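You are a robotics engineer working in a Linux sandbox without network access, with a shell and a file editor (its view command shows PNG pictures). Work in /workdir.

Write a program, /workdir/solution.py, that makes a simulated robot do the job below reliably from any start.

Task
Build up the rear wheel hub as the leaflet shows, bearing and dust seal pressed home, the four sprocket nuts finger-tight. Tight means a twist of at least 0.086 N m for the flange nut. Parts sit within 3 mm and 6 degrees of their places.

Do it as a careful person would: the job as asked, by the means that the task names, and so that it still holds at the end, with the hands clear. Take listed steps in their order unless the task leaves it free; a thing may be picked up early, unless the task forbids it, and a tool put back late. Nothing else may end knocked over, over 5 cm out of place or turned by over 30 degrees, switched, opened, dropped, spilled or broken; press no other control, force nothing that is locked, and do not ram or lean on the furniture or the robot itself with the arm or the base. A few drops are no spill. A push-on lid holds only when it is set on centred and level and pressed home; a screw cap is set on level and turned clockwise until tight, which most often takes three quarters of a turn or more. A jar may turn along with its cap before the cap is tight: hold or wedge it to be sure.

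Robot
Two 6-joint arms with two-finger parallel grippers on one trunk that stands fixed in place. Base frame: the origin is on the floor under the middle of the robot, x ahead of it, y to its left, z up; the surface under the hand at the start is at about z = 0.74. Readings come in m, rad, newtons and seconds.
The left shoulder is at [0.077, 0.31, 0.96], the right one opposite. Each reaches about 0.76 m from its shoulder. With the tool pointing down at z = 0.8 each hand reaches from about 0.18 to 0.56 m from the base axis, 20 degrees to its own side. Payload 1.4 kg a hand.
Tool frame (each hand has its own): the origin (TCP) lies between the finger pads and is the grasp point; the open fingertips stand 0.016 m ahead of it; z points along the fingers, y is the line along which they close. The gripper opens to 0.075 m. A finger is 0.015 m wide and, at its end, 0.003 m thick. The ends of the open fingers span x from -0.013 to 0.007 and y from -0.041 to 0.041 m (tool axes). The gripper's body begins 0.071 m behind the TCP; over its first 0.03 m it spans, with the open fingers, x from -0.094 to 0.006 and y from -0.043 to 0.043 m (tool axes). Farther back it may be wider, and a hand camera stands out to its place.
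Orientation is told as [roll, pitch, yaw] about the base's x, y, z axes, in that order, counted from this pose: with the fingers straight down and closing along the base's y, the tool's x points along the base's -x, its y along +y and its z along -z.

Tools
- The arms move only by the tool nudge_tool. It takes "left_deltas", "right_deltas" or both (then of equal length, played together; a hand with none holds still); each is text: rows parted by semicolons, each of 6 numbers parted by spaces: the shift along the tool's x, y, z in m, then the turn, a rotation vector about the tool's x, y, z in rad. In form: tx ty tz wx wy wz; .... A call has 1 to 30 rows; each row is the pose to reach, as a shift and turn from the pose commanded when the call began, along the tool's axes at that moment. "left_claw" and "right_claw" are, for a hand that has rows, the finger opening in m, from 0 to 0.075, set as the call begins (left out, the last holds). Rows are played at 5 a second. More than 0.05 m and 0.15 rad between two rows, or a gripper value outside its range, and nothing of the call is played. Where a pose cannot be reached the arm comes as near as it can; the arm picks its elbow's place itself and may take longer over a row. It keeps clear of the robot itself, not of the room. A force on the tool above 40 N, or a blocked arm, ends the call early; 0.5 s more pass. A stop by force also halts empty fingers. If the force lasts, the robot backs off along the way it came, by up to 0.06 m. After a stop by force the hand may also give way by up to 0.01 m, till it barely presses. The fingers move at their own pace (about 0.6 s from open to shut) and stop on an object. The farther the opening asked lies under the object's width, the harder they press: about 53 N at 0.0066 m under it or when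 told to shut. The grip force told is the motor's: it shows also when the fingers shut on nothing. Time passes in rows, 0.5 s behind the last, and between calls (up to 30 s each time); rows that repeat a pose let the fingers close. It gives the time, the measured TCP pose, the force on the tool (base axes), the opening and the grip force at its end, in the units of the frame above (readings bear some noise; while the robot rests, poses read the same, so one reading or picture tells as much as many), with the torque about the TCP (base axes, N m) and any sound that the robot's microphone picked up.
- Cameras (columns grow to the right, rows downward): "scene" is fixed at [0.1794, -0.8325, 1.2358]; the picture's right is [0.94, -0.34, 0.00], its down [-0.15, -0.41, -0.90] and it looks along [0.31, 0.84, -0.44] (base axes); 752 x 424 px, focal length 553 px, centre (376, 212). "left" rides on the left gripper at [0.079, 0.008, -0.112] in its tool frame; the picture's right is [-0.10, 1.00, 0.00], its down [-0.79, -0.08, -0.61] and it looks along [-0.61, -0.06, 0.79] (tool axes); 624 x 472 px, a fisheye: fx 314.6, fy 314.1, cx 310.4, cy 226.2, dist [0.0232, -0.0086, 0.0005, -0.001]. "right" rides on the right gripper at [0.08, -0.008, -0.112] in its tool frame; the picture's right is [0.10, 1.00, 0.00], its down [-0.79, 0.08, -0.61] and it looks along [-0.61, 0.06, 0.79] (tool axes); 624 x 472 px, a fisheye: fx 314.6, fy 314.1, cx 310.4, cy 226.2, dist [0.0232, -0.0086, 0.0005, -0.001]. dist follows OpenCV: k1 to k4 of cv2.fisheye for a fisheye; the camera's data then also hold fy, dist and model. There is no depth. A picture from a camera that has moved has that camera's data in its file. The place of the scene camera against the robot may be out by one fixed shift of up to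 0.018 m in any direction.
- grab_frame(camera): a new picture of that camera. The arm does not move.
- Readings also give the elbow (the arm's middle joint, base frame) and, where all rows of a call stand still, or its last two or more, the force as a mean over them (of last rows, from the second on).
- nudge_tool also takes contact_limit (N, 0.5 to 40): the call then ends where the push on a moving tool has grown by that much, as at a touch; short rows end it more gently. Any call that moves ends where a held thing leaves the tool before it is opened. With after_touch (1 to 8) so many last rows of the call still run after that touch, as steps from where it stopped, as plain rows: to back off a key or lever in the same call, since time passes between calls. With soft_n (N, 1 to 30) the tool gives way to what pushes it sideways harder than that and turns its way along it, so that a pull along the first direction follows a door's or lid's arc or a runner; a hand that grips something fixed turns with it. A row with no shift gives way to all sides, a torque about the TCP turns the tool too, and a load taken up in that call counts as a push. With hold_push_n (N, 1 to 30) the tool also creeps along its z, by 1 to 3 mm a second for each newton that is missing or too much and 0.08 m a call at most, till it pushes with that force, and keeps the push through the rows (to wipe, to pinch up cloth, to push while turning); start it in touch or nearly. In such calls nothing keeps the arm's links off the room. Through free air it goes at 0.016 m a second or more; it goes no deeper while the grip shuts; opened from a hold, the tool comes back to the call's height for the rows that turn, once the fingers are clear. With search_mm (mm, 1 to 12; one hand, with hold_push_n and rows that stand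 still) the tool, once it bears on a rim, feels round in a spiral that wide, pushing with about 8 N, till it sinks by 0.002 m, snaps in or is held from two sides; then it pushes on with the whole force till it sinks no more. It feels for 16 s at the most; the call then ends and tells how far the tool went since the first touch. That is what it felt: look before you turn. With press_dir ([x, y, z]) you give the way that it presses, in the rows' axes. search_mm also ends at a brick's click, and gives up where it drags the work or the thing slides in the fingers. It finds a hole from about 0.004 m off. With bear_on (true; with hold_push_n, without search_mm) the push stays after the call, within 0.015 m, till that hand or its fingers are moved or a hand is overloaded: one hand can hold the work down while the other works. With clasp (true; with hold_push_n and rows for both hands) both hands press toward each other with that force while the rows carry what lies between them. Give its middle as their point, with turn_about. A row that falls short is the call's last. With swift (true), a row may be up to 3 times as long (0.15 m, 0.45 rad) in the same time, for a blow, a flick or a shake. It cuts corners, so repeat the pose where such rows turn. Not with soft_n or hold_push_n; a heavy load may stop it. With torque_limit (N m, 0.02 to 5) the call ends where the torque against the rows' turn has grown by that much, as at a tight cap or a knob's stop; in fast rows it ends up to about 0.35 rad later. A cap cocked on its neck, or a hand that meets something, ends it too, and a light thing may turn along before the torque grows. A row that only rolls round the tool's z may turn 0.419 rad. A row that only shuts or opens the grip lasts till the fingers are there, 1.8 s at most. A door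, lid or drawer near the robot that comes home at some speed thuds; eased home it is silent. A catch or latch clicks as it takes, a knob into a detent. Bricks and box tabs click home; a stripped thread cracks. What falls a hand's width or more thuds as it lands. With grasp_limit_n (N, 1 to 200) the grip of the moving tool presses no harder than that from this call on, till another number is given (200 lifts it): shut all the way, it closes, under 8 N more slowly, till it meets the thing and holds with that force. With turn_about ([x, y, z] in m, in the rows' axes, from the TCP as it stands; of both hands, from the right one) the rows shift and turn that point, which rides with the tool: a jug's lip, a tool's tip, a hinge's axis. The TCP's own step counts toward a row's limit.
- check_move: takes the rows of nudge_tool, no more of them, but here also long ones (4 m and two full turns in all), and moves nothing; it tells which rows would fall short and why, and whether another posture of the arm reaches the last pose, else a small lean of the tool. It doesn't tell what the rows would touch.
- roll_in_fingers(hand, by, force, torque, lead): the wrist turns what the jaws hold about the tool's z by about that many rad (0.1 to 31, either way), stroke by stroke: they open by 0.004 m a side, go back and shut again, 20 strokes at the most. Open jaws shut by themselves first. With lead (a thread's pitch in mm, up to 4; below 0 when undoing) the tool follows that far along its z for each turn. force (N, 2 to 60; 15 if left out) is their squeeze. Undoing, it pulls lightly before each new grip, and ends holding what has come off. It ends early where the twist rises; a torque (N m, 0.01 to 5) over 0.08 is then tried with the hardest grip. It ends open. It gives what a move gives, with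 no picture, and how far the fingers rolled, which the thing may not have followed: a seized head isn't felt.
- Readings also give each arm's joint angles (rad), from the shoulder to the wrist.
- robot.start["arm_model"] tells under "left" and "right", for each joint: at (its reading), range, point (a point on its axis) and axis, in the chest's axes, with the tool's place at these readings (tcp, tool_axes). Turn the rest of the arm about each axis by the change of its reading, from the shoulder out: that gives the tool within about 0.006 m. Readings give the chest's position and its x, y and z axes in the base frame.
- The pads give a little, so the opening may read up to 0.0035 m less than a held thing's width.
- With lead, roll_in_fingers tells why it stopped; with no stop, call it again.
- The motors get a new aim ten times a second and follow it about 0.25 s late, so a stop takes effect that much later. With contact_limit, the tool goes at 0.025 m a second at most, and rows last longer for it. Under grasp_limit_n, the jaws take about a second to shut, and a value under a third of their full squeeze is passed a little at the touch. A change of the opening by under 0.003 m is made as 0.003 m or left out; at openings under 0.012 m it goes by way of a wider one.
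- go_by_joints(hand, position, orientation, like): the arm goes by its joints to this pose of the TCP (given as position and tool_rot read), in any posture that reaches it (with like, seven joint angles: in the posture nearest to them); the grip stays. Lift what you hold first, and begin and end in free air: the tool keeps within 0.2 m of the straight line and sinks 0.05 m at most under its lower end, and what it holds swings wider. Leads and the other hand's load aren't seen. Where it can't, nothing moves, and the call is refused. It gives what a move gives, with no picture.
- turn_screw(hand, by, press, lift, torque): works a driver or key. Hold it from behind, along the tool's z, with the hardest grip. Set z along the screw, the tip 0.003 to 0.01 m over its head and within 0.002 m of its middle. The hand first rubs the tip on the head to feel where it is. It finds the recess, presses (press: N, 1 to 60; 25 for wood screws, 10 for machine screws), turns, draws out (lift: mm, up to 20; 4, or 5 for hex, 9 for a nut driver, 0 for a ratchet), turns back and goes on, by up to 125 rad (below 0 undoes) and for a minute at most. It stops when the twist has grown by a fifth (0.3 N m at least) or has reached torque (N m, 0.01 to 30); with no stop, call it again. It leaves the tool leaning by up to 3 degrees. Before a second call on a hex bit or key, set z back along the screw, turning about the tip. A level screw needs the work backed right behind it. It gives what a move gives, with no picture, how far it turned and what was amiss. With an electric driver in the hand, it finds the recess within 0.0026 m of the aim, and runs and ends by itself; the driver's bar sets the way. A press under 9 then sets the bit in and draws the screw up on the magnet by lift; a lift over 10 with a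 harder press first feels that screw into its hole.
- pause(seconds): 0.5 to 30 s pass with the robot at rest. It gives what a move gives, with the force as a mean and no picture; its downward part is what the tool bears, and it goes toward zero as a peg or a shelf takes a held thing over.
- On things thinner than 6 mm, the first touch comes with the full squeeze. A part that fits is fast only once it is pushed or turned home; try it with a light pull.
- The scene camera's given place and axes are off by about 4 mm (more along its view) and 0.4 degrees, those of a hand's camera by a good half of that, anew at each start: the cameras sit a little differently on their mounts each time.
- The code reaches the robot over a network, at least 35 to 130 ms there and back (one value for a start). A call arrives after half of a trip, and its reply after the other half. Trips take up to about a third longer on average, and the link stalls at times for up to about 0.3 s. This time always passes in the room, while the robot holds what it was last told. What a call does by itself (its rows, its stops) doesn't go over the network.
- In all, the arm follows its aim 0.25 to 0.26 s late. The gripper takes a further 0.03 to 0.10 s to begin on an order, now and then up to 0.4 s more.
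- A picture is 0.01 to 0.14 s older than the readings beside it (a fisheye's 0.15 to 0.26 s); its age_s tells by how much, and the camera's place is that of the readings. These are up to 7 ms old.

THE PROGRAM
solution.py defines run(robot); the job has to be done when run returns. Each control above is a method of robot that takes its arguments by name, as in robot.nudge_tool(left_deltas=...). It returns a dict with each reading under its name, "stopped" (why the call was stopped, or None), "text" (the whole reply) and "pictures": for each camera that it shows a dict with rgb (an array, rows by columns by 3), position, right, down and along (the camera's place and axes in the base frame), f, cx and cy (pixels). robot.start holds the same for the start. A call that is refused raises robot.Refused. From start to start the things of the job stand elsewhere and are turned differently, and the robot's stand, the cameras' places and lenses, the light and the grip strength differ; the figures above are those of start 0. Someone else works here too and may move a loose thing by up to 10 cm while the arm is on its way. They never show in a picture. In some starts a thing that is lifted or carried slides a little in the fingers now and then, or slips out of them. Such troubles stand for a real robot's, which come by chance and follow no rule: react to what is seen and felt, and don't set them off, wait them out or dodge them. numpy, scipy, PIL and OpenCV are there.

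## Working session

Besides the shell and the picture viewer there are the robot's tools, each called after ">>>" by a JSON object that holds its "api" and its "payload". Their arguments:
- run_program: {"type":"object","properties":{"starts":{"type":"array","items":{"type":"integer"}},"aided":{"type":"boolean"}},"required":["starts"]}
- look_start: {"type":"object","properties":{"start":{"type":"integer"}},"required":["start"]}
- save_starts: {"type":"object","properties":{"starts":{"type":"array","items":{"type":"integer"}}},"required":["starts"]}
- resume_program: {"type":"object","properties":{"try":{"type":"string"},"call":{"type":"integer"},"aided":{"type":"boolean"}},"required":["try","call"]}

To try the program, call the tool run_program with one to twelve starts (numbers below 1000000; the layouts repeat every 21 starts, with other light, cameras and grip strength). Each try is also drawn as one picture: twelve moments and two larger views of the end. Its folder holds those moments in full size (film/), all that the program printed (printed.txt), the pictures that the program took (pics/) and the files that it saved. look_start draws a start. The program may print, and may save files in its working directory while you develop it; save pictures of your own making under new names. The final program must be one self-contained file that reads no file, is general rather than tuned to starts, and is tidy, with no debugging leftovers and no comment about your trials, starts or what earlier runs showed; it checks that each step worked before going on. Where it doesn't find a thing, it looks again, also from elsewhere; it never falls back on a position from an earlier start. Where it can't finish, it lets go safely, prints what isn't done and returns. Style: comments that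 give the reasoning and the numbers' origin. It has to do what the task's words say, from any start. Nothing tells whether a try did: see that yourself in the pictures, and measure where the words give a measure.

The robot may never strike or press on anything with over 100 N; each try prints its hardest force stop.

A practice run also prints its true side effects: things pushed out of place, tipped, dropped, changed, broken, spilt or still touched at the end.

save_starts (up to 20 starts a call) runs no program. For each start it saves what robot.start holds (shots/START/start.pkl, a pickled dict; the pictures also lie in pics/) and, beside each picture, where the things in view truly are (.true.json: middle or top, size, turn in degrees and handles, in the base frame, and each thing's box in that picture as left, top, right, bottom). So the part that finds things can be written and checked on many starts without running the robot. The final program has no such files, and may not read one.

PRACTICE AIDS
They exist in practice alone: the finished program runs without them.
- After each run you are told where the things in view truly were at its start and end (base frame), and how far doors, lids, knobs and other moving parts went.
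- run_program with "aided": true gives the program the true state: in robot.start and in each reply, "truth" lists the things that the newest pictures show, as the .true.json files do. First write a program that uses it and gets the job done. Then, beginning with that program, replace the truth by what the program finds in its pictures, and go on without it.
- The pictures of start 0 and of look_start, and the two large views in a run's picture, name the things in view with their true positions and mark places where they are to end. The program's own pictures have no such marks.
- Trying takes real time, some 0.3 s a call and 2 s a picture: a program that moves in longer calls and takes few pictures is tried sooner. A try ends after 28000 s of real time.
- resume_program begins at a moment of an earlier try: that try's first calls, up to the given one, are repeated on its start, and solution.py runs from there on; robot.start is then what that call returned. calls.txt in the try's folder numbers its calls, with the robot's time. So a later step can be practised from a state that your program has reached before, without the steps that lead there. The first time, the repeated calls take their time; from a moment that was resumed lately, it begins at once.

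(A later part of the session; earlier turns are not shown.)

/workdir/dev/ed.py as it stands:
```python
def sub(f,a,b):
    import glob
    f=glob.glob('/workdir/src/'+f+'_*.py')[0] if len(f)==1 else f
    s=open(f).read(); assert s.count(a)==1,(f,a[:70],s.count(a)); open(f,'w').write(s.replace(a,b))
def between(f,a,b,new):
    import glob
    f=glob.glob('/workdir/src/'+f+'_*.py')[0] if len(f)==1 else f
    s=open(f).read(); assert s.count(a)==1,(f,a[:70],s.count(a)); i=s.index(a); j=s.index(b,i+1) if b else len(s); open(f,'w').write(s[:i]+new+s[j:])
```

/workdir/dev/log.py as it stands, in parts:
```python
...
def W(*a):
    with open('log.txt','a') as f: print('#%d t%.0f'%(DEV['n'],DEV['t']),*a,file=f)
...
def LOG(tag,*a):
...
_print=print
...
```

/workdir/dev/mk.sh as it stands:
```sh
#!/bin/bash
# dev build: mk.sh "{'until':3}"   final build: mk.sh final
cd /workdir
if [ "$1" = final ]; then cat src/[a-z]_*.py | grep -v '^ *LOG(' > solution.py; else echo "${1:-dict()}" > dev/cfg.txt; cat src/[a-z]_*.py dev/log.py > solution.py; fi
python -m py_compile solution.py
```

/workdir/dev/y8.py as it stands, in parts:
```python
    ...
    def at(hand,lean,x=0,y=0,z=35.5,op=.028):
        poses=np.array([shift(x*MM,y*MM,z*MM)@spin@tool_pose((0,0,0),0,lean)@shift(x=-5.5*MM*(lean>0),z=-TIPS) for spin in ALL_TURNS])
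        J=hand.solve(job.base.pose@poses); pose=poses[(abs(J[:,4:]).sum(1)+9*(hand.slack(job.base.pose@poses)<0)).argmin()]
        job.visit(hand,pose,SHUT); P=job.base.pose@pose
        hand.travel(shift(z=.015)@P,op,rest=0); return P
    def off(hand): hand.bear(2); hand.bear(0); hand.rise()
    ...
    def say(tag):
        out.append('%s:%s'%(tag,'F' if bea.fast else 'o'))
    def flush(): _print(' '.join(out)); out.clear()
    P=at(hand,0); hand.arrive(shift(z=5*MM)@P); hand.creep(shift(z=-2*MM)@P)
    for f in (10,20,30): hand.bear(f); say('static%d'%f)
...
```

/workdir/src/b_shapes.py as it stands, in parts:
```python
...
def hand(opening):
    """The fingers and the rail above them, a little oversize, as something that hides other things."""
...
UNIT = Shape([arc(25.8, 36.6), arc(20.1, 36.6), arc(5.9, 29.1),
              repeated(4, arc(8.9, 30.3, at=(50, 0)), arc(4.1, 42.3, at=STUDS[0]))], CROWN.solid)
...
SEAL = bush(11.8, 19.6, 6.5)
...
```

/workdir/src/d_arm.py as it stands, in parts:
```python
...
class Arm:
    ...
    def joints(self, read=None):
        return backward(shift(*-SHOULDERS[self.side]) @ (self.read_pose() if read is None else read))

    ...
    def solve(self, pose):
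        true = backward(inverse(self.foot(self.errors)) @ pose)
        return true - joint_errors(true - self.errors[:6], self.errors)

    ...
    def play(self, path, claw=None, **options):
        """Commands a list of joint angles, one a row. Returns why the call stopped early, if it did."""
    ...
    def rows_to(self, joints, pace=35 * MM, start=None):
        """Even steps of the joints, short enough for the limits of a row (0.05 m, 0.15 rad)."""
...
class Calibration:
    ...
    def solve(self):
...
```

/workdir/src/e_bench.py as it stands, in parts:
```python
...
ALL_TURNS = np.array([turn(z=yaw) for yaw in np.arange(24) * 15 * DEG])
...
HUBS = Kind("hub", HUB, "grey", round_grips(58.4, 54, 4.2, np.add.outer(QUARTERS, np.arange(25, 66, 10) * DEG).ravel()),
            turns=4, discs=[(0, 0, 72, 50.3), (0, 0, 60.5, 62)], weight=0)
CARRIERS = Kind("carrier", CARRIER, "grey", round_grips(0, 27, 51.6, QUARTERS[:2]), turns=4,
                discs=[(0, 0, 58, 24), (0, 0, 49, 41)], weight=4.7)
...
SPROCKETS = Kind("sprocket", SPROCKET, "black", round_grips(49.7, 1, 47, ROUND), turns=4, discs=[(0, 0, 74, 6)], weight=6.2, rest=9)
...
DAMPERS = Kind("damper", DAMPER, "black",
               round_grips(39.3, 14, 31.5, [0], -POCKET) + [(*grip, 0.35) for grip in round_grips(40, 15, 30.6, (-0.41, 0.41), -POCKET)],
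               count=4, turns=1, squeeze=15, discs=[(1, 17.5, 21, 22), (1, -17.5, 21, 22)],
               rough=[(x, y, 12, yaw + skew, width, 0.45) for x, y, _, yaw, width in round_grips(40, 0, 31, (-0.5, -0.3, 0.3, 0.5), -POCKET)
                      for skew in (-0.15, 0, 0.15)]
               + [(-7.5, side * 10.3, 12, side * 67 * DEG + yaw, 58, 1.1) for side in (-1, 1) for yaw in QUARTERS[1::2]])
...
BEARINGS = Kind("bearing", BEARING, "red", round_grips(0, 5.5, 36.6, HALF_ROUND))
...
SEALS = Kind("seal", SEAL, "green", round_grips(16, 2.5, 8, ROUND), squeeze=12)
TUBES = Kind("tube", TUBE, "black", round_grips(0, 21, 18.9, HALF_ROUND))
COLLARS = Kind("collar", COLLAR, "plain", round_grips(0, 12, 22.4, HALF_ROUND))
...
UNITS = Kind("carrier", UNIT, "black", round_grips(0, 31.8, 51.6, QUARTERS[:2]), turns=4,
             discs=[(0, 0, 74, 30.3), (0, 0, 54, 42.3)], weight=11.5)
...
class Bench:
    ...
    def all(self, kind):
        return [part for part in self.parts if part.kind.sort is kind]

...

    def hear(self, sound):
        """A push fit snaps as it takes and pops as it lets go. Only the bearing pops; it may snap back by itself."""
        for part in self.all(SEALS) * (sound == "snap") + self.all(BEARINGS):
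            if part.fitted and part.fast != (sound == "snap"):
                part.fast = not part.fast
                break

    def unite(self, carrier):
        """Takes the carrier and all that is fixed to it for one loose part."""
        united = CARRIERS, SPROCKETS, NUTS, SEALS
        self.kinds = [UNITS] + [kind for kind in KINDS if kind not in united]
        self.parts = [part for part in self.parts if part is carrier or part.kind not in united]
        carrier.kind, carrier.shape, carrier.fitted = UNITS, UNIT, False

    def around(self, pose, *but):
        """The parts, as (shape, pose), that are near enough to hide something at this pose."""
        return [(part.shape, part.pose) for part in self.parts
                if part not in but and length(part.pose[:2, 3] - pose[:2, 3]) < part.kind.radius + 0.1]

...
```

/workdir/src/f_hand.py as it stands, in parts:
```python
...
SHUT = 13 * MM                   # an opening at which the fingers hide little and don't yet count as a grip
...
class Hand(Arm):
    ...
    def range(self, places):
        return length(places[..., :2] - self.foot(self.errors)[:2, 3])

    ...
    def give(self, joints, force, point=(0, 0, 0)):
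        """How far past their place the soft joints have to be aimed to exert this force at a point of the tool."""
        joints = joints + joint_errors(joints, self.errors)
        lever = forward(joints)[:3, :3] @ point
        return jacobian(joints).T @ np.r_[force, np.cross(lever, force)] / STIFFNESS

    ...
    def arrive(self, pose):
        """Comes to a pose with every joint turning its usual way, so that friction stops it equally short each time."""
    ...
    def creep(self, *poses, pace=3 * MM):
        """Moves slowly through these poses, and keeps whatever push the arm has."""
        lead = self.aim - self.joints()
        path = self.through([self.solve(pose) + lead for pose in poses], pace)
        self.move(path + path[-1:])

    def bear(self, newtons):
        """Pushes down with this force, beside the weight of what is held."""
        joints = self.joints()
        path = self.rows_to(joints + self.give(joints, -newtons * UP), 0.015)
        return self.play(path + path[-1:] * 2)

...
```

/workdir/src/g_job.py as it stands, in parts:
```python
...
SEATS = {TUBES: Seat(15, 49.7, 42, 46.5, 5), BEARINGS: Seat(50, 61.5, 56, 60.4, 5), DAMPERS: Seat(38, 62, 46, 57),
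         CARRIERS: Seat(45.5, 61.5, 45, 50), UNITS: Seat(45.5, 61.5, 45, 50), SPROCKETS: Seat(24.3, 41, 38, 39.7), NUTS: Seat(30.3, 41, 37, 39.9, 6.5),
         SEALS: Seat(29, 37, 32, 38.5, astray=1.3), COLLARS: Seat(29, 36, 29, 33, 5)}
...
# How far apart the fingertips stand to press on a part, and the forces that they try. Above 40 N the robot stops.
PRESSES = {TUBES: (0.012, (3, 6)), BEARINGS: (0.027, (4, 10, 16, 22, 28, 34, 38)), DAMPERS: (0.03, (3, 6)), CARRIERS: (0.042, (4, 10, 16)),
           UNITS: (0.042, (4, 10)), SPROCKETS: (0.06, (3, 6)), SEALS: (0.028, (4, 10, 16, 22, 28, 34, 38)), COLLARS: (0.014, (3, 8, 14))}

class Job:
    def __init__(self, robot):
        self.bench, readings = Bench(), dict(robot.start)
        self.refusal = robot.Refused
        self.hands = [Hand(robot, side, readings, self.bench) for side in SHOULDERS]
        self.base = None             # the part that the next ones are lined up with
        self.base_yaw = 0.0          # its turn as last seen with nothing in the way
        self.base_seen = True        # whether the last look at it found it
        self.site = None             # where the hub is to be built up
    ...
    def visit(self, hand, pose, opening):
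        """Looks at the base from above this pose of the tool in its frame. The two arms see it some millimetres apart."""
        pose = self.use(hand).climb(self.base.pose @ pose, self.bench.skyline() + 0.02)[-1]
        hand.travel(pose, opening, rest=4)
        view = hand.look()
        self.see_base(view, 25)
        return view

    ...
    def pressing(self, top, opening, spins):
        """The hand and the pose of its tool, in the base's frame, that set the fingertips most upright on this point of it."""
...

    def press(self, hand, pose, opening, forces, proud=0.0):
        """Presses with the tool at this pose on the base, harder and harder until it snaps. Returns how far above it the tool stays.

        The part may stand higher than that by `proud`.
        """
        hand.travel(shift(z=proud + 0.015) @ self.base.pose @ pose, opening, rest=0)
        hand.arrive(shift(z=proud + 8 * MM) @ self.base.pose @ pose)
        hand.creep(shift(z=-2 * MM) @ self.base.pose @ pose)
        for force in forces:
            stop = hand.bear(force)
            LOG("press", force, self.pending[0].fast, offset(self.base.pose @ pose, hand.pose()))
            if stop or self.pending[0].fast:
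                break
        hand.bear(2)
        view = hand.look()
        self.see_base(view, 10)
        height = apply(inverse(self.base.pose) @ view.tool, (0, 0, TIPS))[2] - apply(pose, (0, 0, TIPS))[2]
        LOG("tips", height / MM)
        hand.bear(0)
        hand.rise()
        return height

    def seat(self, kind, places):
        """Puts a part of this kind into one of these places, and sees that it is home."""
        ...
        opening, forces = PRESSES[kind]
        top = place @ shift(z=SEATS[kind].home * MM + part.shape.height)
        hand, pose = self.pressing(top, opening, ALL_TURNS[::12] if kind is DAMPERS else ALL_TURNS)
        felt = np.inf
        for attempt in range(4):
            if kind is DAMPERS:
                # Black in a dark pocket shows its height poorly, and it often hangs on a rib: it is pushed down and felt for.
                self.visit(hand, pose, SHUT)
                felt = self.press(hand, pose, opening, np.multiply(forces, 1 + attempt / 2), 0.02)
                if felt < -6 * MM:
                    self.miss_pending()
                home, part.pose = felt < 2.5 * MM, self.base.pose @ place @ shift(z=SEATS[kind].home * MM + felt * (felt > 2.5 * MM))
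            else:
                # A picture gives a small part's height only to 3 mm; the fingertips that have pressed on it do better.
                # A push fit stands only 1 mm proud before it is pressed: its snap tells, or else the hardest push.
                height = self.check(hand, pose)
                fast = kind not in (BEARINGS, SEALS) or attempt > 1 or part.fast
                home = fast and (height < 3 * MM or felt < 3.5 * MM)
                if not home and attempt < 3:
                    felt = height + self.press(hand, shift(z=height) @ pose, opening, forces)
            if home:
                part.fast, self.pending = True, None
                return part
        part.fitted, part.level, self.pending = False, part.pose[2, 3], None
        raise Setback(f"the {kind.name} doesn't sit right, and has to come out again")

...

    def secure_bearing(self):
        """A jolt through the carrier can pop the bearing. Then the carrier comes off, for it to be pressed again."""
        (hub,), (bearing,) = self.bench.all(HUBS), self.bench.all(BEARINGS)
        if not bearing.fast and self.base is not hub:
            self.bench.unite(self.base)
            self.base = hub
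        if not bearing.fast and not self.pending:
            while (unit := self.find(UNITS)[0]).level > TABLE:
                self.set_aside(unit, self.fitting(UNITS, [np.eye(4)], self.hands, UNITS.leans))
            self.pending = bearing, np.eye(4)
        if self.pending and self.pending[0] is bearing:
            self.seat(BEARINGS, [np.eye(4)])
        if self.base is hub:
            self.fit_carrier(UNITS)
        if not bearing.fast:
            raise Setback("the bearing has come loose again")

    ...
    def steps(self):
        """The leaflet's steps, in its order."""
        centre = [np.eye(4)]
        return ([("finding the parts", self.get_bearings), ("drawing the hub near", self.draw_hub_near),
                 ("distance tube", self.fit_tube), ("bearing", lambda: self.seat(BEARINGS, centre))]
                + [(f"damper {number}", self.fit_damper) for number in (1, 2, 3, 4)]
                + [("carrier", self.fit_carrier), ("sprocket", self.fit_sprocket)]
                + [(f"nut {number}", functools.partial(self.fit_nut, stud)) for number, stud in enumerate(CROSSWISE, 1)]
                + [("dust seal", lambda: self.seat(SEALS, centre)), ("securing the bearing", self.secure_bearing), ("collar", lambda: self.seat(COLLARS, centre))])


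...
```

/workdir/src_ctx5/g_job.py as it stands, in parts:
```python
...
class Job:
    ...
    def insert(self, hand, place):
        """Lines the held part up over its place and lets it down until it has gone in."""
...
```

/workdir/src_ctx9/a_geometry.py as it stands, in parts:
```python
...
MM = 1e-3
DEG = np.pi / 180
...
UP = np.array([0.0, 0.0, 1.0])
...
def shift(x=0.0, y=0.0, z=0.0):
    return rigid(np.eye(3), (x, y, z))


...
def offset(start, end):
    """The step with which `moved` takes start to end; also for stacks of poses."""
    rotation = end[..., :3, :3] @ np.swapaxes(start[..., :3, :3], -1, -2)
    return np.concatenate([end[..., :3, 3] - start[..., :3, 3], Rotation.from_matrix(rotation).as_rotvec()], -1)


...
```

>>> {"api": "resume_program", "payload": {"try": "045_start52", "call": 884, "aided": true}}

```text
start 52: the program ran to its end; ended at 2098 s after 106 calls; force stops 0; side effects: none; picture: runs/051_start52/film.png
truly, at the start (base frame, m): rear wheel hub middle [0.542, -0.06, 0.771], turned 41.0 degrees; black distance tube middle [0.428, 0.109, 0.757], turned 77.0 degrees; rubber damper middle [0.546, 0.214, 0.751], turned 106.0 degrees; rubber damper middle [0.36, 0.316, 0.751], turned -164.0 degrees; rubber damper middle [0.497, 0.113, 0.751], turned 130.0 degrees; rubber damper middle [0.653, 0.266, 0.751], turned -169.0 degrees; sprocket carrier middle [0.399, -0.262, 0.761], turned 166.0 degrees; chain sprocket middle [0.598, -0.271, 0.752], turned -70.0 degrees; silver axle collar middle [0.375, 0.135, 0.751], turned 44.0 degrees; wheel bearing middle [0.367, -0.127, 0.746], turned -58.0 degrees; green dust seal middle [0.517, 0.334, 0.744], turned -63.0 degrees; flange nut middle [0.447, -0.473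, 0.746], turned 53.0 degrees; flange nut middle [0.494, -0.415, 0.746], turned 69.0 degrees; flange nut middle [0.364, 0.005, 0.746], turned -97.0 degrees; flange nut middle [0.569, -0.47, 0.746], turned -3.0 degrees
truly, at the end (base frame, m): rear wheel hub middle [0.38, -0.09, 0.771], turned 39.0 degrees; sprocket carrier middle [0.379, -0.089, 0.805], turned -142.0 degrees; chain sprocket middle [0.379, -0.089, 0.813], turned 38.0 degrees; silver axle collar middle [0.375, 0.135, 0.751], turned 44.0 degrees; wheel bearing middle [0.38, -0.09, 0.796], turned -66.0 degrees; green dust seal middle [0.379, -0.089, 0.819], turned -1.0 degrees; flange nut middle [0.335, -0.084, 0.822], turned 154.0 degrees; flange nut middle [0.424, -0.095, 0.822], turned 169.0 degrees; flange nut middle [0.374, -0.134, 0.822], turned -134.0 degrees; flange nut middle [0.385, -0.045, 0.822], turned 117.0 degrees; rear hub leaflet middle [0.789, -0.075, 0.873], turned -90.0 degrees
static10:o static20:o static30:o

x4:o x-4:o x6:o x-6:o x9:o x-9:F x6:F x-6:F x4:F x-4:F x0:F y4:F y-4:F y6:F y-6:F y9:F y-9:F y6:F y-6:F y4:F y-4:F y0:F down12:F
x4:F x-4:F x6:F x-6:F x9:F x-9:F x6:F x-6:F x4:F x-4:F x0:F y4:F y-4:F y6:F y-6:F y9:F y-9:F y6:F y-6:F y4:F y-4:F y0:F down24:F
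(23,0)10:F (23,0)20:F (23,0)30:F off:F (-23,0)10:F (-23,0)20:F (-23,0)30:o off:o (0,40)10:o (0,40)20:o (0,40)30:o off:o
```

```bash
cd /workdir
python - <<'E'
s=open('/workdir/dev/y8.py').read()
i=s.index("    P=at(hand,0); hand.arrive")
s=s[:i]+'''    def wiggle(down):
        P=at(hand,0); hand.arrive(shift(z=5*MM)@P); hand.creep(shift(z=-2*MM)@P); hand.bear(down); j=hand.joints(); n=0
        for f,a in itertools.product((6,9,12),(0,180,90,270,45,225,135,315)):
            p=hand.rows_to(j+hand.give(j,np.array([np.cos(a*DEG)*f,np.sin(a*DEG)*f,-down*1.])),.03); s=hand.play(p+p[-1:]); n+=1
            if bea.fast or s: break
        say('wiggle down%d f%d a%d %s'%(down,f,a,s or '')); 
        p=hand.rows_to(j+hand.give(j,-down*UP),.03); hand.play(p+p[-1:]); off(hand); say('off'); flush()
    def pop(kind):
        if kind==0:
            P=at(hand,0)
            for f in (14,18,18,20,22,22,24):
                hand.arrive(shift(z=5*MM)@P); j=hand.solve(P); aim=j+hand.give(j,-f*UP)
                hand.play(hand.rows_to(aim,.049)+[aim]*2); hand.bear(2)
                if not bea.fast: break
            say('knock%d'%f); off(hand)
        else:
            P=at(hand,0,23*np.cos(kind),23*np.sin(kind),36.6,.013); hand.arrive(shift(z=5*MM)@P); hand.creep(shift(z=-2*MM)@P)
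            for f in (10,20,25,30):
                hand.bear(f)
                if not bea.fast: break
            say('edge%d'%f); off(hand)
    for n,kind in enumerate((0,3.14,0,1.57,0,4.7,0,.01,0,3.14)):
        if not bea.fast: wiggle((12,20)[n//2%2])
        if not bea.fast: wiggle((20,12)[n//2%2])
        if not bea.fast: break
        pop(kind)
    flush()
except Exception: _print(traceback.format_exc()[-700:]); W(traceback.format_exc())
'''
open('/workdir/dev/y8.py','w').write(s)
E
```

```text
(no output)
```

>>> {"api": "resume_program", "payload": {"try": "045_start52", "call": 884, "aided": true}}

```text
start 52: the program ran to its end; ended at 2459 s after 348 calls; force stops 0; side effects: none; picture: runs/052_start52/film.png
truly, at the start (base frame, m): rear wheel hub middle [0.542, -0.06, 0.771], turned 41.0 degrees; black distance tube middle [0.428, 0.109, 0.757], turned 77.0 degrees; rubber damper middle [0.546, 0.214, 0.751], turned 106.0 degrees; rubber damper middle [0.36, 0.316, 0.751], turned -164.0 degrees; rubber damper middle [0.497, 0.113, 0.751], turned 130.0 degrees; rubber damper middle [0.653, 0.266, 0.751], turned -169.0 degrees; sprocket carrier middle [0.399, -0.262, 0.761], turned 166.0 degrees; chain sprocket middle [0.598, -0.271, 0.752], turned -70.0 degrees; silver axle collar middle [0.375, 0.135, 0.751], turned 44.0 degrees; wheel bearing middle [0.367, -0.127, 0.746], turned -58.0 degrees; green dust seal middle [0.517, 0.334, 0.744], turned -63.0 degrees; flange nut middle [0.447, -0.473, 0.746], turned 53.0 degrees; flange nut middle [0.494, -0.415, 0.746], turned 69.0 degrees; flange nut middle [0.364, 0.005, 0.746], turned -97.0 degrees; flange nut middle [0.569, -0.47, 0.746], turned -3.0 degrees
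truly, at the end (base frame, m): rear wheel hub middle [0.38, -0.09, 0.771], turned 39.0 degrees; sprocket carrier middle [0.38, -0.091, 0.806], turned -141.0 degrees; chain sprocket middle [0.379, -0.091, 0.813], turned 39.0 degrees; silver axle collar middle [0.375, 0.135, 0.751], turned 44.0 degrees; wheel bearing middle [0.38, -0.09, 0.796], turned -66.0 degrees; green dust seal middle [0.38, -0.091, 0.819], turned 2.0 degrees; flange nut middle [0.335, -0.086, 0.822], turned 155.0 degrees; flange nut middle [0.424, -0.096, 0.822], turned 170.0 degrees; flange nut middle [0.375, -0.136, 0.822], turned -133.0 degrees; flange nut middle [0.384, -0.046, 0.822], turned 118.0 degrees; rear hub leaflet middle [0.789, -0.075, 0.873], turned -90.0 degrees
wiggle down12 f9 a180 :F off:F
knock20:o wiggle down12 f9 a225 :F off:F
edge25:o wiggle down20 f12 a270 :F off:F
knock22:o wiggle down20 f12 a315 :o off:o
wiggle down12 f12 a0 :F off:F
edge30:F knock24:F edge30:F knock24:F edge30:F knock24:F edge30:F
```

```bash
cd /workdir
python - <<'E'
import sys; sys.path.insert(0,'dev')
from ed import *
sub('f','''    def bear(self, newtons):
        """Pushes down with this force, beside the weight of what is held."""
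        joints = self.joints()
        path = self.rows_to(joints + self.give(joints, -newtons * UP), 0.015)
''','''    def bear(self, down, x=0.0, y=0.0):
        """Pushes down, and to the side, with so many newtons beside the weight of what is held."""
        joints = self.joints()
        path = self.rows_to(joints + self.give(joints, np.array([x, y, -down])), 0.015)
''')
between('e','    def hear(self, sound):','    def around(','''    def hear(self, sound):
        """A push fit snaps as it takes and pops as it lets go. It is the bearing that pops; it may snap back by itself."""
        for part in self.all(SEALS) * (sound == "snap") + self.all(BEARINGS):
            if part.fitted and part.fast != (sound == "snap"):
                part.fast = not part.fast
                break

    def unite(self, carrier):
        """Takes the carrier and all that sits on it for one loose part."""
        united = {part.kind for part in self.parts if part.fitted} - {HUBS, TUBES, BEARINGS, DAMPERS}
        self.kinds = [UNITS] + [kind for kind in self.kinds if kind not in united]
        self.parts = [part for part in self.parts if part is carrier or part.kind not in united]
        carrier.kind, carrier.shape, carrier.fitted = UNITS, UNIT, False

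''')
between('g','PRESSES = {','class Job','''PUSH_FIT = (4, *range(10, 39, 4))
PRESSES = {TUBES: (0.012, (3, 6)), BEARINGS: (0.027, PUSH_FIT), DAMPERS: (0.03, (3, 6)), CARRIERS: (0.042, (4, 10, 16)),
           UNITS: (0.042, (4, 10)), SPROCKETS: (0.06, (3, 6)), SEALS: (0.028, PUSH_FIT), COLLARS: (0.014, (3, 8, 14))}
# Pushes (down, x, y) that rock the carrier to and fro, too lightly to slide the hub on the bench.
ROCKING = [(12, 0, 0)] + [(12, side * force * np.cos(way), side * force * np.sin(way))
                          for force in (6, 9, 11) for way in np.arange(4) * np.pi / 4 for side in (1, -1)]


''')
sub('g','''    def press(self, hand, pose, opening, forces, proud=0.0):
        """Presses with the tool at this pose on the base, harder and harder until it snaps. Returns how far above it the tool stays.
''','''    def press(self, part, hand, pose, opening, forces, proud=0.0):
        """Presses with the tool at this pose on the base, harder and harder until the part snaps. Returns how far above it the tool stays.
''')
sub('g','''            stop = hand.bear(force)
            LOG("press", force, self.pending[0].fast, offset(self.base.pose @ pose, hand.pose()))
            if stop or self.pending[0].fast:
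''','''            stop = hand.bear(*np.atleast_1d(force))
            LOG("press", str(np.round(force)), part.fast, offset(self.base.pose @ pose, hand.pose()))
            if stop or part.fast:
''')
sub('g','self.press(hand, pose, opening, np.multiply','self.press(part, hand, pose, opening, np.multiply')
sub('g','self.press(hand, shift(z=height)','self.press(part, hand, shift(z=height)')
between('g','    def secure_bearing','        if not bearing.fast and self.base is not hub:\n            self.bench','''    def secure_bearing(self):
        """A jolt through the carrier can pop the bearing. Rocking the carrier under pressure mostly works it home again.

        Otherwise the carrier comes off, with all that is on it, for the bearing to be pressed by itself.
        """
        (hub,), (bearing,), opening = self.bench.all(HUBS), self.bench.all(BEARINGS), PRESSES[SEALS][0]
        for _ in range(3):
            if not bearing.fast and self.base is not hub:
                hand, pose = self.pressing(shift(z=SEATS[SEALS].home * MM + SEAL.height), opening, ALL_TURNS)
                self.visit(hand, pose, SHUT)
                self.press(bearing, hand, pose, opening, ROCKING)
''')
between('g','                + [("dust seal"','\n\ndef run','''                + [("dust seal", lambda: self.seat(SEALS, centre)), ("bearing still fast", self.secure_bearing),
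                   ("collar", lambda: self.seat(COLLARS, centre)), ("bearing fast at the end", self.secure_bearing)])
''')
E
dev/mk.sh "dict()"; sed -n '/def secure_bearing/,/carrying on/p' src/g_job.py
```

```text
    def secure_bearing(self):
        """A jolt through the carrier can pop the bearing. Rocking the carrier under pressure mostly works it home again.

        Otherwise the carrier comes off, with all that is on it, for the bearing to be pressed by itself.
        """
        (hub,), (bearing,), opening = self.bench.all(HUBS), self.bench.all(BEARINGS), PRESSES[SEALS][0]
        for _ in range(3):
            if not bearing.fast and self.base is not hub:
                hand, pose = self.pressing(shift(z=SEATS[SEALS].home * MM + SEAL.height), opening, ALL_TURNS)
                self.visit(hand, pose, SHUT)
                self.press(bearing, hand, pose, opening, ROCKING)
        if not bearing.fast and self.base is not hub:
            self.bench.unite(self.base)
            self.base = hub
        if not bearing.fast and not self.pending:
            while (unit := self.find(UNITS)[0]).level > TABLE:
                self.set_aside(unit, self.fitting(UNITS, [np.eye(4)], self.hands, UNITS.leans))
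            self.pending = bearing, np.eye(4)
        if self.pending and self.pending[0] is bearing:
            self.seat(BEARINGS, [np.eye(4)])
        if self.base is hub:
            self.fit_carrier(UNITS)
        if not bearing.fast:
            raise Setback("the bearing has come loose again")

    # -- carrying on after setbacks
```

>>> {"api": "run_program", "payload": {"starts": [68,70,71,72,74,75,76,80,108,73,63,78], "aided": true}}

```text
start 68: the program ran to its end; ended at 2249 s after 1065 calls; force stops 0; side effects: none; picture: runs/053_start68/film.png
truly, at the start (base frame, m): rear wheel hub middle [0.563, 0.045, 0.771], turned -100.0 degrees; black distance tube middle [0.474, 0.208, 0.757], turned 139.0 degrees; rubber damper middle [0.624, 0.205, 0.751], turned 102.0 degrees; rubber damper middle [0.406, 0.164, 0.751], turned 101.0 degrees; rubber damper middle [0.696, 0.095, 0.751], turned 26.0 degrees; rubber damper middle [0.601, 0.433, 0.751], turned -124.0 degrees; sprocket carrier middle [0.479, -0.159, 0.761], turned -100.0 degrees; chain sprocket middle [0.658, -0.178, 0.752], turned -76.0 degrees; silver axle collar middle [0.738, 0.333, 0.751], turned 35.0 degrees; wheel bearing middle [0.431, -0.049, 0.746], turned 113.0 degrees; green dust seal middle [0.396, 0.058, 0.744], turned 120.0 degrees; flange nut middle [0.375, -0.26, 0.746], turned 37.0 degrees; flange nut middle [0.5, -0.335, 0.746], turned -115.0 degrees; flange nut middle [0.464, -0.252, 0.746], turned 73.0 degrees; flange nut middle [0.424, -0.265, 0.746], turned -15.0 degrees
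truly, at the end (base frame, m): rear wheel hub middle [0.417, -0.087, 0.771], turned -100.0 degrees; sprocket carrier middle [0.418, -0.086, 0.806], turned -99.0 degrees; chain sprocket middle [0.418, -0.086, 0.813], turned -9.0 degrees; silver axle collar middle [0.418, -0.086, 0.826], turned -56.0 degrees; green dust seal middle [0.418, -0.086, 0.819], turned 67.0 degrees; flange nut middle [0.392, -0.049, 0.822], turned 113.0 degrees; flange nut middle [0.381, -0.112, 0.822], turned -10.0 degrees; flange nut middle [0.455, -0.06, 0.822], turned 172.0 degrees; flange nut middle [0.444, -0.122, 0.822], turned 46.0 degrees
Setback: the damper slipped out of the fingers
Setback: the collar isn't where it was
ALL DONE t=2249

start 70: the program ran to its end; ended at 2207 s after 1148 calls; force stops 0; side effects: none; picture: runs/053_start70/film.png
truly, at the start (base frame, m): rear wheel hub middle [0.456, 0.002, 0.771], turned -49.0 degrees; black distance tube middle [0.651, 0.215, 0.757], turned 11.0 degrees; rubber damper middle [0.426, 0.172, 0.751], turned -13.0 degrees; rubber damper middle [0.524, 0.166, 0.751], turned -96.0 degrees; rubber damper middle [0.413, 0.34, 0.751], turned -56.0 degrees; rubber damper middle [0.53, 0.293, 0.751], turned 18.0 degrees; sprocket carrier middle [0.419, -0.186, 0.761], turned -91.0 degrees; chain sprocket middle [0.601, -0.227, 0.752], turned -74.0 degrees; silver axle collar middle [0.341, 0.247, 0.751], turned 116.0 degrees; wheel bearing middle [0.344, 0.165, 0.746], turned 66.0 degrees; green dust seal middle [0.638, -0.009, 0.744], turned 171.0 degrees; flange nut middle [0.309, -0.195, 0.746], turned -132.0 degrees; flange nut middle [0.489, -0.393, 0.746], turned 112.0 degrees; flange nut middle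 [0.669, -0.372, 0.746], turned 69.0 degrees; flange nut middle [0.491, -0.345, 0.746], turned -158.0 degrees
truly, at the end (base frame, m): rear wheel hub middle [0.373, -0.032, 0.771], turned -50.0 degrees; sprocket carrier middle [0.372, -0.032, 0.806], turned -51.0 degrees; chain sprocket middle [0.372, -0.031, 0.813], turned -51.0 degrees; silver axle collar middle [0.372, -0.032, 0.826], turned 52.0 degrees; green dust seal middle [0.372, -0.032, 0.819], turned 121.0 degrees; flange nut middle [0.368, -0.077, 0.822], turned -65.0 degrees; flange nut middle [0.327, -0.028, 0.822], turned -111.0 degrees; flange nut middle [0.417, -0.036, 0.822], turned 175.0 degrees; flange nut middle [0.376, 0.013, 0.822], turned -57.0 degrees
Setback: the sprocket doesn't go in
Setback: the nut doesn't go in
Setback: the seal slipped out of the fingers
ALL DONE t=2207

start 71: the program ran to its end; ended at 1945 s after 916 calls; force stops 0; side effects: none; picture: runs/053_start71/film.png
truly, at the start (base frame, m): rear wheel hub middle [0.408, 0.049, 0.771], turned 76.0 degrees; black distance tube middle [0.423, 0.185, 0.757], turned 95.0 degrees; rubber damper middle [0.599, 0.015, 0.751], turned 154.0 degrees; rubber damper middle [0.515, 0.296, 0.751], turned -38.0 degrees; rubber damper middle [0.401, 0.263, 0.751], turned -138.0 degrees; rubber damper middle [0.432, 0.401, 0.751], turned 84.0 degrees; sprocket carrier middle [0.405, -0.147, 0.761], turned -116.0 degrees; chain sprocket middle [0.607, -0.18, 0.752], turned -76.0 degrees; silver axle collar middle [0.609, 0.217, 0.751], turned -43.0 degrees; wheel bearing middle [0.339, 0.361, 0.746], turned 94.0 degrees; green dust seal middle [0.559, 0.115, 0.744], turned -140.0 degrees; flange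 nut middle [0.581, -0.308, 0.746], turned 69.0 degrees; flange nut middle [0.337, -0.383, 0.746], turned 22.0 degrees; flange nut middle [0.529, 0.03, 0.746], turned -83.0 degrees; flange nut middle [0.515, -0.316, 0.746], turned -1.0 degrees
truly, at the end (base frame, m): rear wheel hub middle [0.371, -0.046, 0.771], turned 76.0 degrees; rubber damper middle [0.599, 0.015, 0.751], turned 154.0 degrees; rubber damper middle [0.515, 0.296, 0.751], turned -38.0 degrees; rubber damper middle [0.401, 0.263, 0.751], turned -138.0 degrees; rubber damper middle [0.432, 0.401, 0.751], turned 84.0 degrees; sprocket carrier middle [0.419, -0.298, 0.761], turned 180.0 degrees; chain sprocket middle [0.607, -0.18, 0.752], turned -76.0 degrees; silver axle collar middle [0.609, 0.217, 0.751], turned -43.0 degrees; wheel bearing middle [0.371, -0.045, 0.802], turned 66.0 degrees; green dust seal middle [0.559, 0.115, 0.744], turned -140.0 degrees; flange nut middle [0.581, -0.308, 0.746], turned 69.0 degrees; flange nut middle [0.337, -0.383, 0.746], turned 22.0 degrees; flange nut middle [0.529, 0.03, 0.746], turned -83.0 degrees; flange nut middle [0.515, -0.316, 0.746], turned -1.0 degrees
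Setback: the bearing doesn't sit right, and has to come out again
Setback: the grip on the bearing is 46.9 mm wide
Setback: no bearing is to be found
Setback: no bearing is to be found
Setback: no bearing is to be found
Setback: no bearing is to be found
Setback: no bearing is to be found
Setback: no bearing is to be found
Setback: no bearing is to be found
Setback: no bearing is to be found
Setback: no bearing is to be found
Setback: no bearing is to be found
Not done: bearing t=1945

start 72: the program ran to its end; ended at 2189 s after 1072 calls; force stops 0; side effects: none; picture: runs/053_start72/film.png
truly, at the start (base frame, m): rear wheel hub middle [0.492, 0.044, 0.771], turned -77.0 degrees; black distance tube middle [0.5, 0.329, 0.757], turned -3.0 degrees; rubber damper middle [0.413, 0.34, 0.751], turned -30.0 degrees; rubber damper middle [0.511, 0.264, 0.751], turned 13.0 degrees; rubber damper middle [0.304, 0.1, 0.751], turned -17.0 degrees; rubber damper middle [0.59, 0.341, 0.751], turned -16.0 degrees; sprocket carrier middle [0.369, -0.232, 0.761], turned -2.0 degrees; chain sprocket middle [0.576, -0.163, 0.752], turned -71.0 degrees; silver axle collar middle [0.592, 0.162, 0.751], turned -18.0 degrees; wheel bearing middle [0.425, 0.219, 0.746], turned 38.0 degrees; green dust seal middle [0.632, 0.039, 0.744], turned 80.0 degrees; flange nut middle [0.352, -0.023, 0.746], turned 39.0 degrees; flange nut middle [0.493, -0.35, 0.746], turned 142.0 degrees; flange nut middle [0.393, -0.336, 0.746], turned -130.0 degrees; flange nut middle [0.413, -0.119, 0.746], turned -59.0 degrees
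truly, at the end (base frame, m): rear wheel hub middle [0.368, -0.048, 0.771], turned -76.0 degrees; sprocket carrier middle [0.368, -0.048, 0.806], turned 13.0 degrees; chain sprocket middle [0.368, -0.049, 0.813], turned -167.0 degrees; silver axle collar middle [0.368, -0.048, 0.826], turned -50.0 degrees; green dust seal middle [0.368, -0.048, 0.819], turned 81.0 degrees; flange nut middle [0.33, -0.025, 0.822], turned 63.0 degrees; flange nut middle [0.407, -0.072, 0.822], turned -130.0 degrees; flange nut middle [0.345, -0.086, 0.822], turned -64.0 degrees; flange nut middle [0.392, -0.01, 0.822], turned -1.0 degrees
ALL DONE t=2189

start 74: the program ran to its end; ended at 2182 s after 1059 calls; force stops 1, the hardest at 40 N; side effects: none; picture: runs/053_start74/film.png
truly, at the start (base frame, m): rear wheel hub middle [0.508, -0.08, 0.771], turned -90.0 degrees; black distance tube middle [0.4, -0.163, 0.757], turned 32.0 degrees; rubber damper middle [0.52, 0.056, 0.751], turned -167.0 degrees; rubber damper middle [0.408, 0.14, 0.751], turned 155.0 degrees; rubber damper middle [0.338, -0.02, 0.751], turned 149.0 degrees; rubber damper middle [0.647, 0.271, 0.751], turned 32.0 degrees; sprocket carrier middle [0.381, -0.263, 0.761], turned 93.0 degrees; chain sprocket middle [0.603, -0.275, 0.752], turned -70.0 degrees; silver axle collar middle [0.422, 0.035, 0.751], turned 16.0 degrees; wheel bearing middle [0.494, 0.135, 0.746], turned 3.0 degrees; green dust seal middle [0.595, 0.187, 0.744], turned 48.0 degrees; flange nut middle [0.361, -0.389, 0.746], turned -169.0 degrees; flange nut middle [0.407, -0.086, 0.746], turned -38.0 degrees; flange nut middle [0.446, -0.455, 0.746], turned -176.0 degrees; flange nut middle [0.566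, -0.562, 0.746], turned 31.0 degrees
truly, at the end (base frame, m): rear wheel hub middle [0.375, -0.041, 0.771], turned -91.0 degrees; sprocket carrier middle [0.374, -0.041, 0.806], turned 87.0 degrees; chain sprocket middle [0.374, -0.04, 0.813], turned -93.0 degrees; silver axle collar middle [0.374, -0.04, 0.826], turned -169.0 degrees; green dust seal middle [0.374, -0.041, 0.819], turned -35.0 degrees; flange nut middle [0.341, -0.071, 0.822], turned -61.0 degrees; flange nut middle [0.344, -0.007, 0.822], turned 64.0 degrees; flange nut middle [0.408, -0.01, 0.822], turned -64.0 degrees; flange nut middle [0.404, -0.074, 0.822], turned 109.0 degrees
ALL DONE t=2182

start 75: the program ran to its end; ended at 2192 s after 1044 calls; force stops 1, the hardest at 40 N; side effects: none; picture: runs/053_start75/film.png
truly, at the start (base frame, m): rear wheel hub middle [0.515, -0.136, 0.771], turned 0.0 degrees; black distance tube middle [0.495, 0.17, 0.757], turned -121.0 degrees; rubber damper middle [0.504, 0.047, 0.751], turned -16.0 degrees; rubber damper middle [0.345, 0.073, 0.751], turned 144.0 degrees; rubber damper middle [0.36, -0.046, 0.751], turned -76.0 degrees; rubber damper middle [0.603, 0.21, 0.751], turned 172.0 degrees; sprocket carrier middle [0.437, -0.292, 0.761], turned -92.0 degrees; chain sprocket middle [0.607, -0.327, 0.752], turned -75.0 degrees; silver axle collar middle [0.444, 0.086, 0.751], turned -162.0 degrees; wheel bearing middle [0.587, -0.003, 0.746], turned 175.0 degrees; green dust seal middle [0.487, 0.295, 0.744], turned -102.0 degrees; flange nut middle [0.4, -0.146, 0.746], turned 159.0 degrees; flange nut middle [0.484, -0.414, 0.746], turned 128.0 degrees; flange nut middle [0.423, -0.396, 0.746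], turned -158.0 degrees; flange nut middle [0.365, -0.434, 0.746], turned 149.0 degrees
truly, at the end (base frame, m): rear wheel hub middle [0.378, -0.038, 0.771], turned 1.0 degrees; sprocket carrier middle [0.377, -0.037, 0.806], turned -89.0 degrees; chain sprocket middle [0.376, -0.036, 0.813], turned -89.0 degrees; silver axle collar middle [0.376, -0.037, 0.826], turned 106.0 degrees; green dust seal middle [0.377, -0.037, 0.819], turned 149.0 degrees; flange nut middle [0.409, -0.068, 0.822], turned 115.0 degrees; flange nut middle [0.408, -0.004, 0.822], turned -113.0 degrees; flange nut middle [0.344, -0.005, 0.822], turned -61.0 degrees; flange nut middle [0.346, -0.069, 0.822], turned -117.0 degrees
ALL DONE t=2191

start 76: the program ran to its end; ended at 2171 s after 1076 calls; force stops 0; side effects: none; picture: runs/053_start76/film.png
truly, at the start (base frame, m): rear wheel hub middle [0.671, 0.026, 0.771], turned -178.0 degrees; black distance tube middle [0.447, 0.062, 0.757], turned -25.0 degrees; rubber damper middle [0.539, 0.187, 0.751], turned -172.0 degrees; rubber damper middle [0.477, 0.268, 0.751], turned -82.0 degrees; rubber damper middle [0.693, 0.194, 0.751], turned 100.0 degrees; rubber damper middle [0.756, 0.315, 0.751], turned -160.0 degrees; sprocket carrier middle [0.525, -0.174, 0.761], turned -87.0 degrees; chain sprocket middle [0.703, -0.175, 0.752], turned -70.0 degrees; silver axle collar middle [0.615, 0.317, 0.751], turned 51.0 degrees; wheel bearing middle [0.448, 0.116, 0.746], turned 55.0 degrees; green dust seal middle [0.498, 0.009, 0.744], turned 0.0 degrees; flange nut middle [0.459, -0.065, 0.746], turned -103.0 degrees; flange nut middle [0.455, -0.309, 0.746], turned 27.0 degrees; flange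 nut middle [0.498, -0.077, 0.746], turned -84.0 degrees; flange nut middle [0.525, -0.32, 0.746], turned -148.0 degrees
truly, at the end (base frame, m): rear wheel hub middle [0.464, -0.192, 0.771], turned -173.0 degrees; sprocket carrier middle [0.463, -0.192, 0.806], turned -84.0 degrees; chain sprocket middle [0.462, -0.191, 0.813], turned 6.0 degrees; silver axle collar middle [0.462, -0.192, 0.826], turned -4.0 degrees; green dust seal middle [0.463, -0.192, 0.819], turned -112.0 degrees; flange nut middle [0.428, -0.163, 0.822], turned -80.0 degrees; flange nut middle [0.498, -0.22, 0.822], turned 89.0 degrees; flange nut middle [0.435, -0.227, 0.822], turned -39.0 degrees; flange nut middle [0.491, -0.156, 0.822], turned -88.0 degrees
Setback: the sprocket slipped out of the fingers
ALL DONE t=2171

start 80: the program ran to its end; ended at 1990 s after 947 calls; force stops 0; side effects: none; picture: runs/053_start80/film.png
truly, at the start (base frame, m): rear wheel hub middle [0.529, -0.029, 0.771], turned -94.0 degrees; black distance tube middle [0.352, 0.038, 0.757], turned 138.0 degrees; rubber damper middle [0.403, 0.332, 0.751], turned -169.0 degrees; rubber damper middle [0.488, 0.417, 0.751], turned 47.0 degrees; rubber damper middle [0.559, 0.128, 0.751], turned 177.0 degrees; rubber damper middle [0.455, 0.169, 0.751], turned 90.0 degrees; sprocket carrier middle [0.385, -0.195, 0.761], turned -84.0 degrees; chain sprocket middle [0.598, -0.227, 0.752], turned -73.0 degrees; silver axle collar middle [0.34, 0.101, 0.751], turned -39.0 degrees; wheel bearing middle [0.623, 0.35, 0.746], turned 123.0 degrees; green dust seal middle [0.511, 0.278, 0.744], turned 65.0 degrees; flange nut middle [0.633, -0.385, 0.746], turned 48.0 degrees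; flange nut middle [0.368, -0.074, 0.746], turned -75.0 degrees; flange nut middle [0.441, -0.346, 0.746], turned -116.0 degrees; flange nut middle [0.406, -0.419, 0.746], turned -163.0 degrees
truly, at the end (base frame, m): rear wheel hub middle [0.384, -0.065, 0.771], turned -110.0 degrees; sprocket carrier middle [0.382, -0.065, 0.806], turned -20.0 degrees; chain sprocket middle [0.382, -0.065, 0.813], turned -111.0 degrees; silver axle collar middle [0.382, -0.065, 0.826], turned 7.0 degrees; wheel bearing middle [0.384, -0.065, 0.796], turned 58.0 degrees; green dust seal middle [0.382, -0.065, 0.819], turned 102.0 degrees; flange nut middle [0.423, -0.046, 0.822], turned 175.0 degrees; flange nut middle [0.364, -0.024, 0.822], turned -120.0 degrees; flange nut middle [0.342, -0.084, 0.822], turned -4.0 degrees; flange nut middle [0.401, -0.106, 0.822], turned -75.0 degrees
Setback: the nut isn't where it was
ALL DONE t=1990

start 108: the program ran to its end; ended at 2339 s after 1137 calls; force stops 0; side effects: none; picture: runs/053_start108/film.png
truly, at the start (base frame, m): rear wheel hub middle [0.648, 0.052, 0.771], turned -172.0 degrees; black distance tube middle [0.511, 0.258, 0.757], turned 60.0 degrees; rubber damper middle [0.687, 0.421, 0.751], turned 26.0 degrees; rubber damper middle [0.513, 0.17, 0.751], turned 8.0 degrees; rubber damper middle [0.606, 0.227, 0.751], turned -144.0 degrees; rubber damper middle [0.556, 0.368, 0.751], turned 145.0 degrees; sprocket carrier middle [0.468, -0.155, 0.761], turned 86.0 degrees; chain sprocket middle [0.663, -0.239, 0.75], turned -74.0 degrees; silver axle collar middle [0.743, 0.25, 0.751], turned 21.0 degrees; wheel bearing middle [0.475, 0.077, 0.746], turned -12.0 degrees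; green dust seal middle [0.441, 0.205, 0.744], turned 75.0 degrees; flange nut middle [0.528, -0.248, 0.746], turned 128.0 degrees; flange nut middle [0.464, 0.018, 0.746], turned -167.0 degrees; flange nut middle [0.762, 0.066, 0.746], turned 103.0 degrees; flange nut middle [0.535, -0.349, 0.746], turned -96.0 degrees
truly, at the end (base frame, m): rear wheel hub middle [0.453, -0.182, 0.771], turned -173.0 degrees; sprocket carrier middle [0.452, -0.181, 0.806], turned 7.0 degrees; chain sprocket middle [0.451, -0.181, 0.813], turned 7.0 degrees; silver axle collar middle [0.451, -0.181, 0.826], turned -86.0 degrees; green dust seal middle [0.452, -0.181, 0.819], turned -115.0 degrees; flange nut middle [0.417, -0.153, 0.822], turned -138.0 degrees; flange nut middle [0.424, -0.217, 0.822], turned -29.0 degrees; flange nut middle [0.487, -0.209, 0.822], turned 152.0 degrees; flange nut middle [0.48, -0.146, 0.822], turned 49.0 degrees
Setback: the sprocket slipped out of the fingers
Setback: the sprocket slipped out of the fingers
ALL DONE t=2339

start 73: the program ran to its end; ended at 2060 s after 970 calls; force stops 0; side effects: none; picture: runs/053_start73/film.png
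truly, at the start (base frame, m): rear wheel hub middle [0.542, -0.06, 0.771], turned 41.0 degrees; black distance tube middle [0.428, 0.109, 0.757], turned 77.0 degrees; rubber damper middle [0.546, 0.214, 0.751], turned 106.0 degrees; rubber damper middle [0.36, 0.316, 0.751], turned -164.0 degrees; rubber damper middle [0.497, 0.113, 0.751], turned 130.0 degrees; rubber damper middle [0.653, 0.266, 0.751], turned -169.0 degrees; sprocket carrier middle [0.399, -0.262, 0.761], turned 166.0 degrees; chain sprocket middle [0.598, -0.271, 0.752], turned -70.0 degrees; silver axle collar middle [0.375, 0.135, 0.751], turned 44.0 degrees; wheel bearing middle [0.367, -0.127, 0.746], turned -58.0 degrees; green dust seal middle [0.517, 0.334, 0.744], turned -63.0 degrees; flange nut middle [0.447, -0.473, 0.746], turned 53.0 degrees; flange nut middle [0.494, -0.415, 0.746], turned 69.0 degrees; flange nut middle [0.364, 0.005, 0.746], turned -97.0 degrees; flange nut middle [0.569, -0.47, 0.746], turned -3.0 degrees
truly, at the end (base frame, m): rear wheel hub middle [0.381, -0.093, 0.771], turned 40.0 degrees; sprocket carrier middle [0.38, -0.092, 0.806], turned -141.0 degrees; chain sprocket middle [0.381, -0.093, 0.813], turned 40.0 degrees; silver axle collar middle [0.38, -0.092, 0.826], turned -96.0 degrees; green dust seal middle [0.38, -0.092, 0.819], turned 136.0 degrees; flange nut middle [0.336, -0.088, 0.822], turned 176.0 degrees; flange nut middle [0.425, -0.097, 0.822], turned 167.0 degrees; flange nut middle [0.376, -0.137, 0.822], turned -133.0 degrees; flange nut middle [0.385, -0.048, 0.822], turned 116.0 degrees
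Setback: the hand doesn't reach that far
Setback: the damper slipped out of the fingers
Setback: the nut isn't where it was
ALL DONE t=2060

start 63: the program ran to its end; ended at 1987 s after 949 calls; force stops 0; side effects: none; picture: runs/053_start63/film.png
truly, at the start (base frame, m): rear wheel hub middle [0.508, -0.075, 0.771], turned -90.0 degrees; black distance tube middle [0.596, 0.18, 0.757], turned 103.0 degrees; rubber damper middle [0.36, -0.022, 0.751], turned 45.0 degrees; rubber damper middle [0.44, 0.304, 0.751], turned -37.0 degrees; rubber damper middle [0.587, 0.267, 0.751], turned -96.0 degrees; rubber damper middle [0.492, 0.192, 0.751], turned 77.0 degrees; sprocket carrier middle [0.383, -0.255, 0.761], turned -160.0 degrees; chain sprocket middle [0.574, -0.279, 0.752], turned -68.0 degrees; silver axle collar middle [0.619, -0.077, 0.751], turned 1.0 degrees; wheel bearing middle [0.407, 0.089, 0.746], turned 108.0 degrees; green dust seal middle [0.534, 0.118, 0.744], turned -27.0 degrees; flange nut middle [0.623, -0.032, 0.746], turned 98.0 degrees; flange nut middle [0.401, -0.134, 0.746], turned 1.0 degrees; flange nut middle [0.663, -0.137, 0.746], turned 136.0 degrees; flange nut middle [0.443, -0.374, 0.746], turned -75.0 degrees
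truly, at the end (base frame, m): rear wheel hub middle [0.355, -0.016, 0.771], turned -92.0 degrees; sprocket carrier middle [0.354, -0.016, 0.806], turned -93.0 degrees; chain sprocket middle [0.353, -0.016, 0.813], turned 86.0 degrees; silver axle collar middle [0.353, -0.016, 0.826], turned 19.0 degrees; wheel bearing middle [0.355, -0.016, 0.796], turned 46.0 degrees; green dust seal middle [0.354, -0.016, 0.819], turned 4.0 degrees; flange nut middle [0.387, 0.014, 0.822], turned -175.0 degrees; flange nut middle [0.384, -0.05, 0.822], turned 57.0 degrees; flange nut middle [0.32, -0.046, 0.822], turned -116.0 degrees; flange nut middle [0.323, 0.017, 0.822], turned 2.0 degrees
ALL DONE t=1987

start 78: the program ran to its end; ended at 1921 s after 903 calls; force stops 0; side effects: none; picture: runs/053_start78/film.png
truly, at the start (base frame, m): rear wheel hub middle [0.473, -0.033, 0.771], turned 94.0 degrees; black distance tube middle [0.502, 0.078, 0.757], turned -131.0 degrees; rubber damper middle [0.337, 0.178, 0.751], turned -26.0 degrees; rubber damper middle [0.405, 0.385, 0.751], turned -45.0 degrees; rubber damper middle [0.471, 0.155, 0.751], turned 111.0 degrees; rubber damper middle [0.63, 0.334, 0.751], turned -106.0 degrees; sprocket carrier middle [0.371, -0.221, 0.761], turned -91.0 degrees; chain sprocket middle [0.553, -0.225, 0.752], turned -70.0 degrees; silver axle collar middle [0.382, 0.098, 0.751], turned 47.0 degrees; wheel bearing middle [0.528, 0.226, 0.746], turned 11.0 degrees; green dust seal middle [0.403, 0.28, 0.744], turned -32.0 degrees; flange nut middle [0.407, -0.378, 0.746], turned -167.0 degrees; flange nut middle [0.339, -0.365, 0.746], turned -174.0 degrees; flange nut middle [0.276, -0.188, 0.746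], turned -127.0 degrees; flange nut middle [0.375, -0.304, 0.746], turned 0.0 degrees
truly, at the end (base frame, m): rear wheel hub middle [0.327, -0.048, 0.771], turned 91.0 degrees; sprocket carrier middle [0.327, -0.048, 0.806], turned -90.0 degrees; chain sprocket middle [0.327, -0.048, 0.813], turned -1.0 degrees; silver axle collar middle [0.327, -0.048, 0.826], turned 2.0 degrees; green dust seal middle [0.327, -0.048, 0.819], turned -68.0 degrees; flange nut middle [0.359, -0.016, 0.822], turned -61.0 degrees; flange nut middle [0.295, -0.079, 0.822], turned -60.0 degrees; flange nut middle [0.358, -0.08, 0.822], turned -9.0 degrees; flange nut middle [0.295, -0.016, 0.822], turned 69.0 degrees
truly, parts that move: light switch rocker turns from -7 (shut) to 7 (open) degrees: 7 at the start, 7 to 7 on the way, 7 at the end
Setback: the hub isn't where it was
ALL DONE t=1921
```

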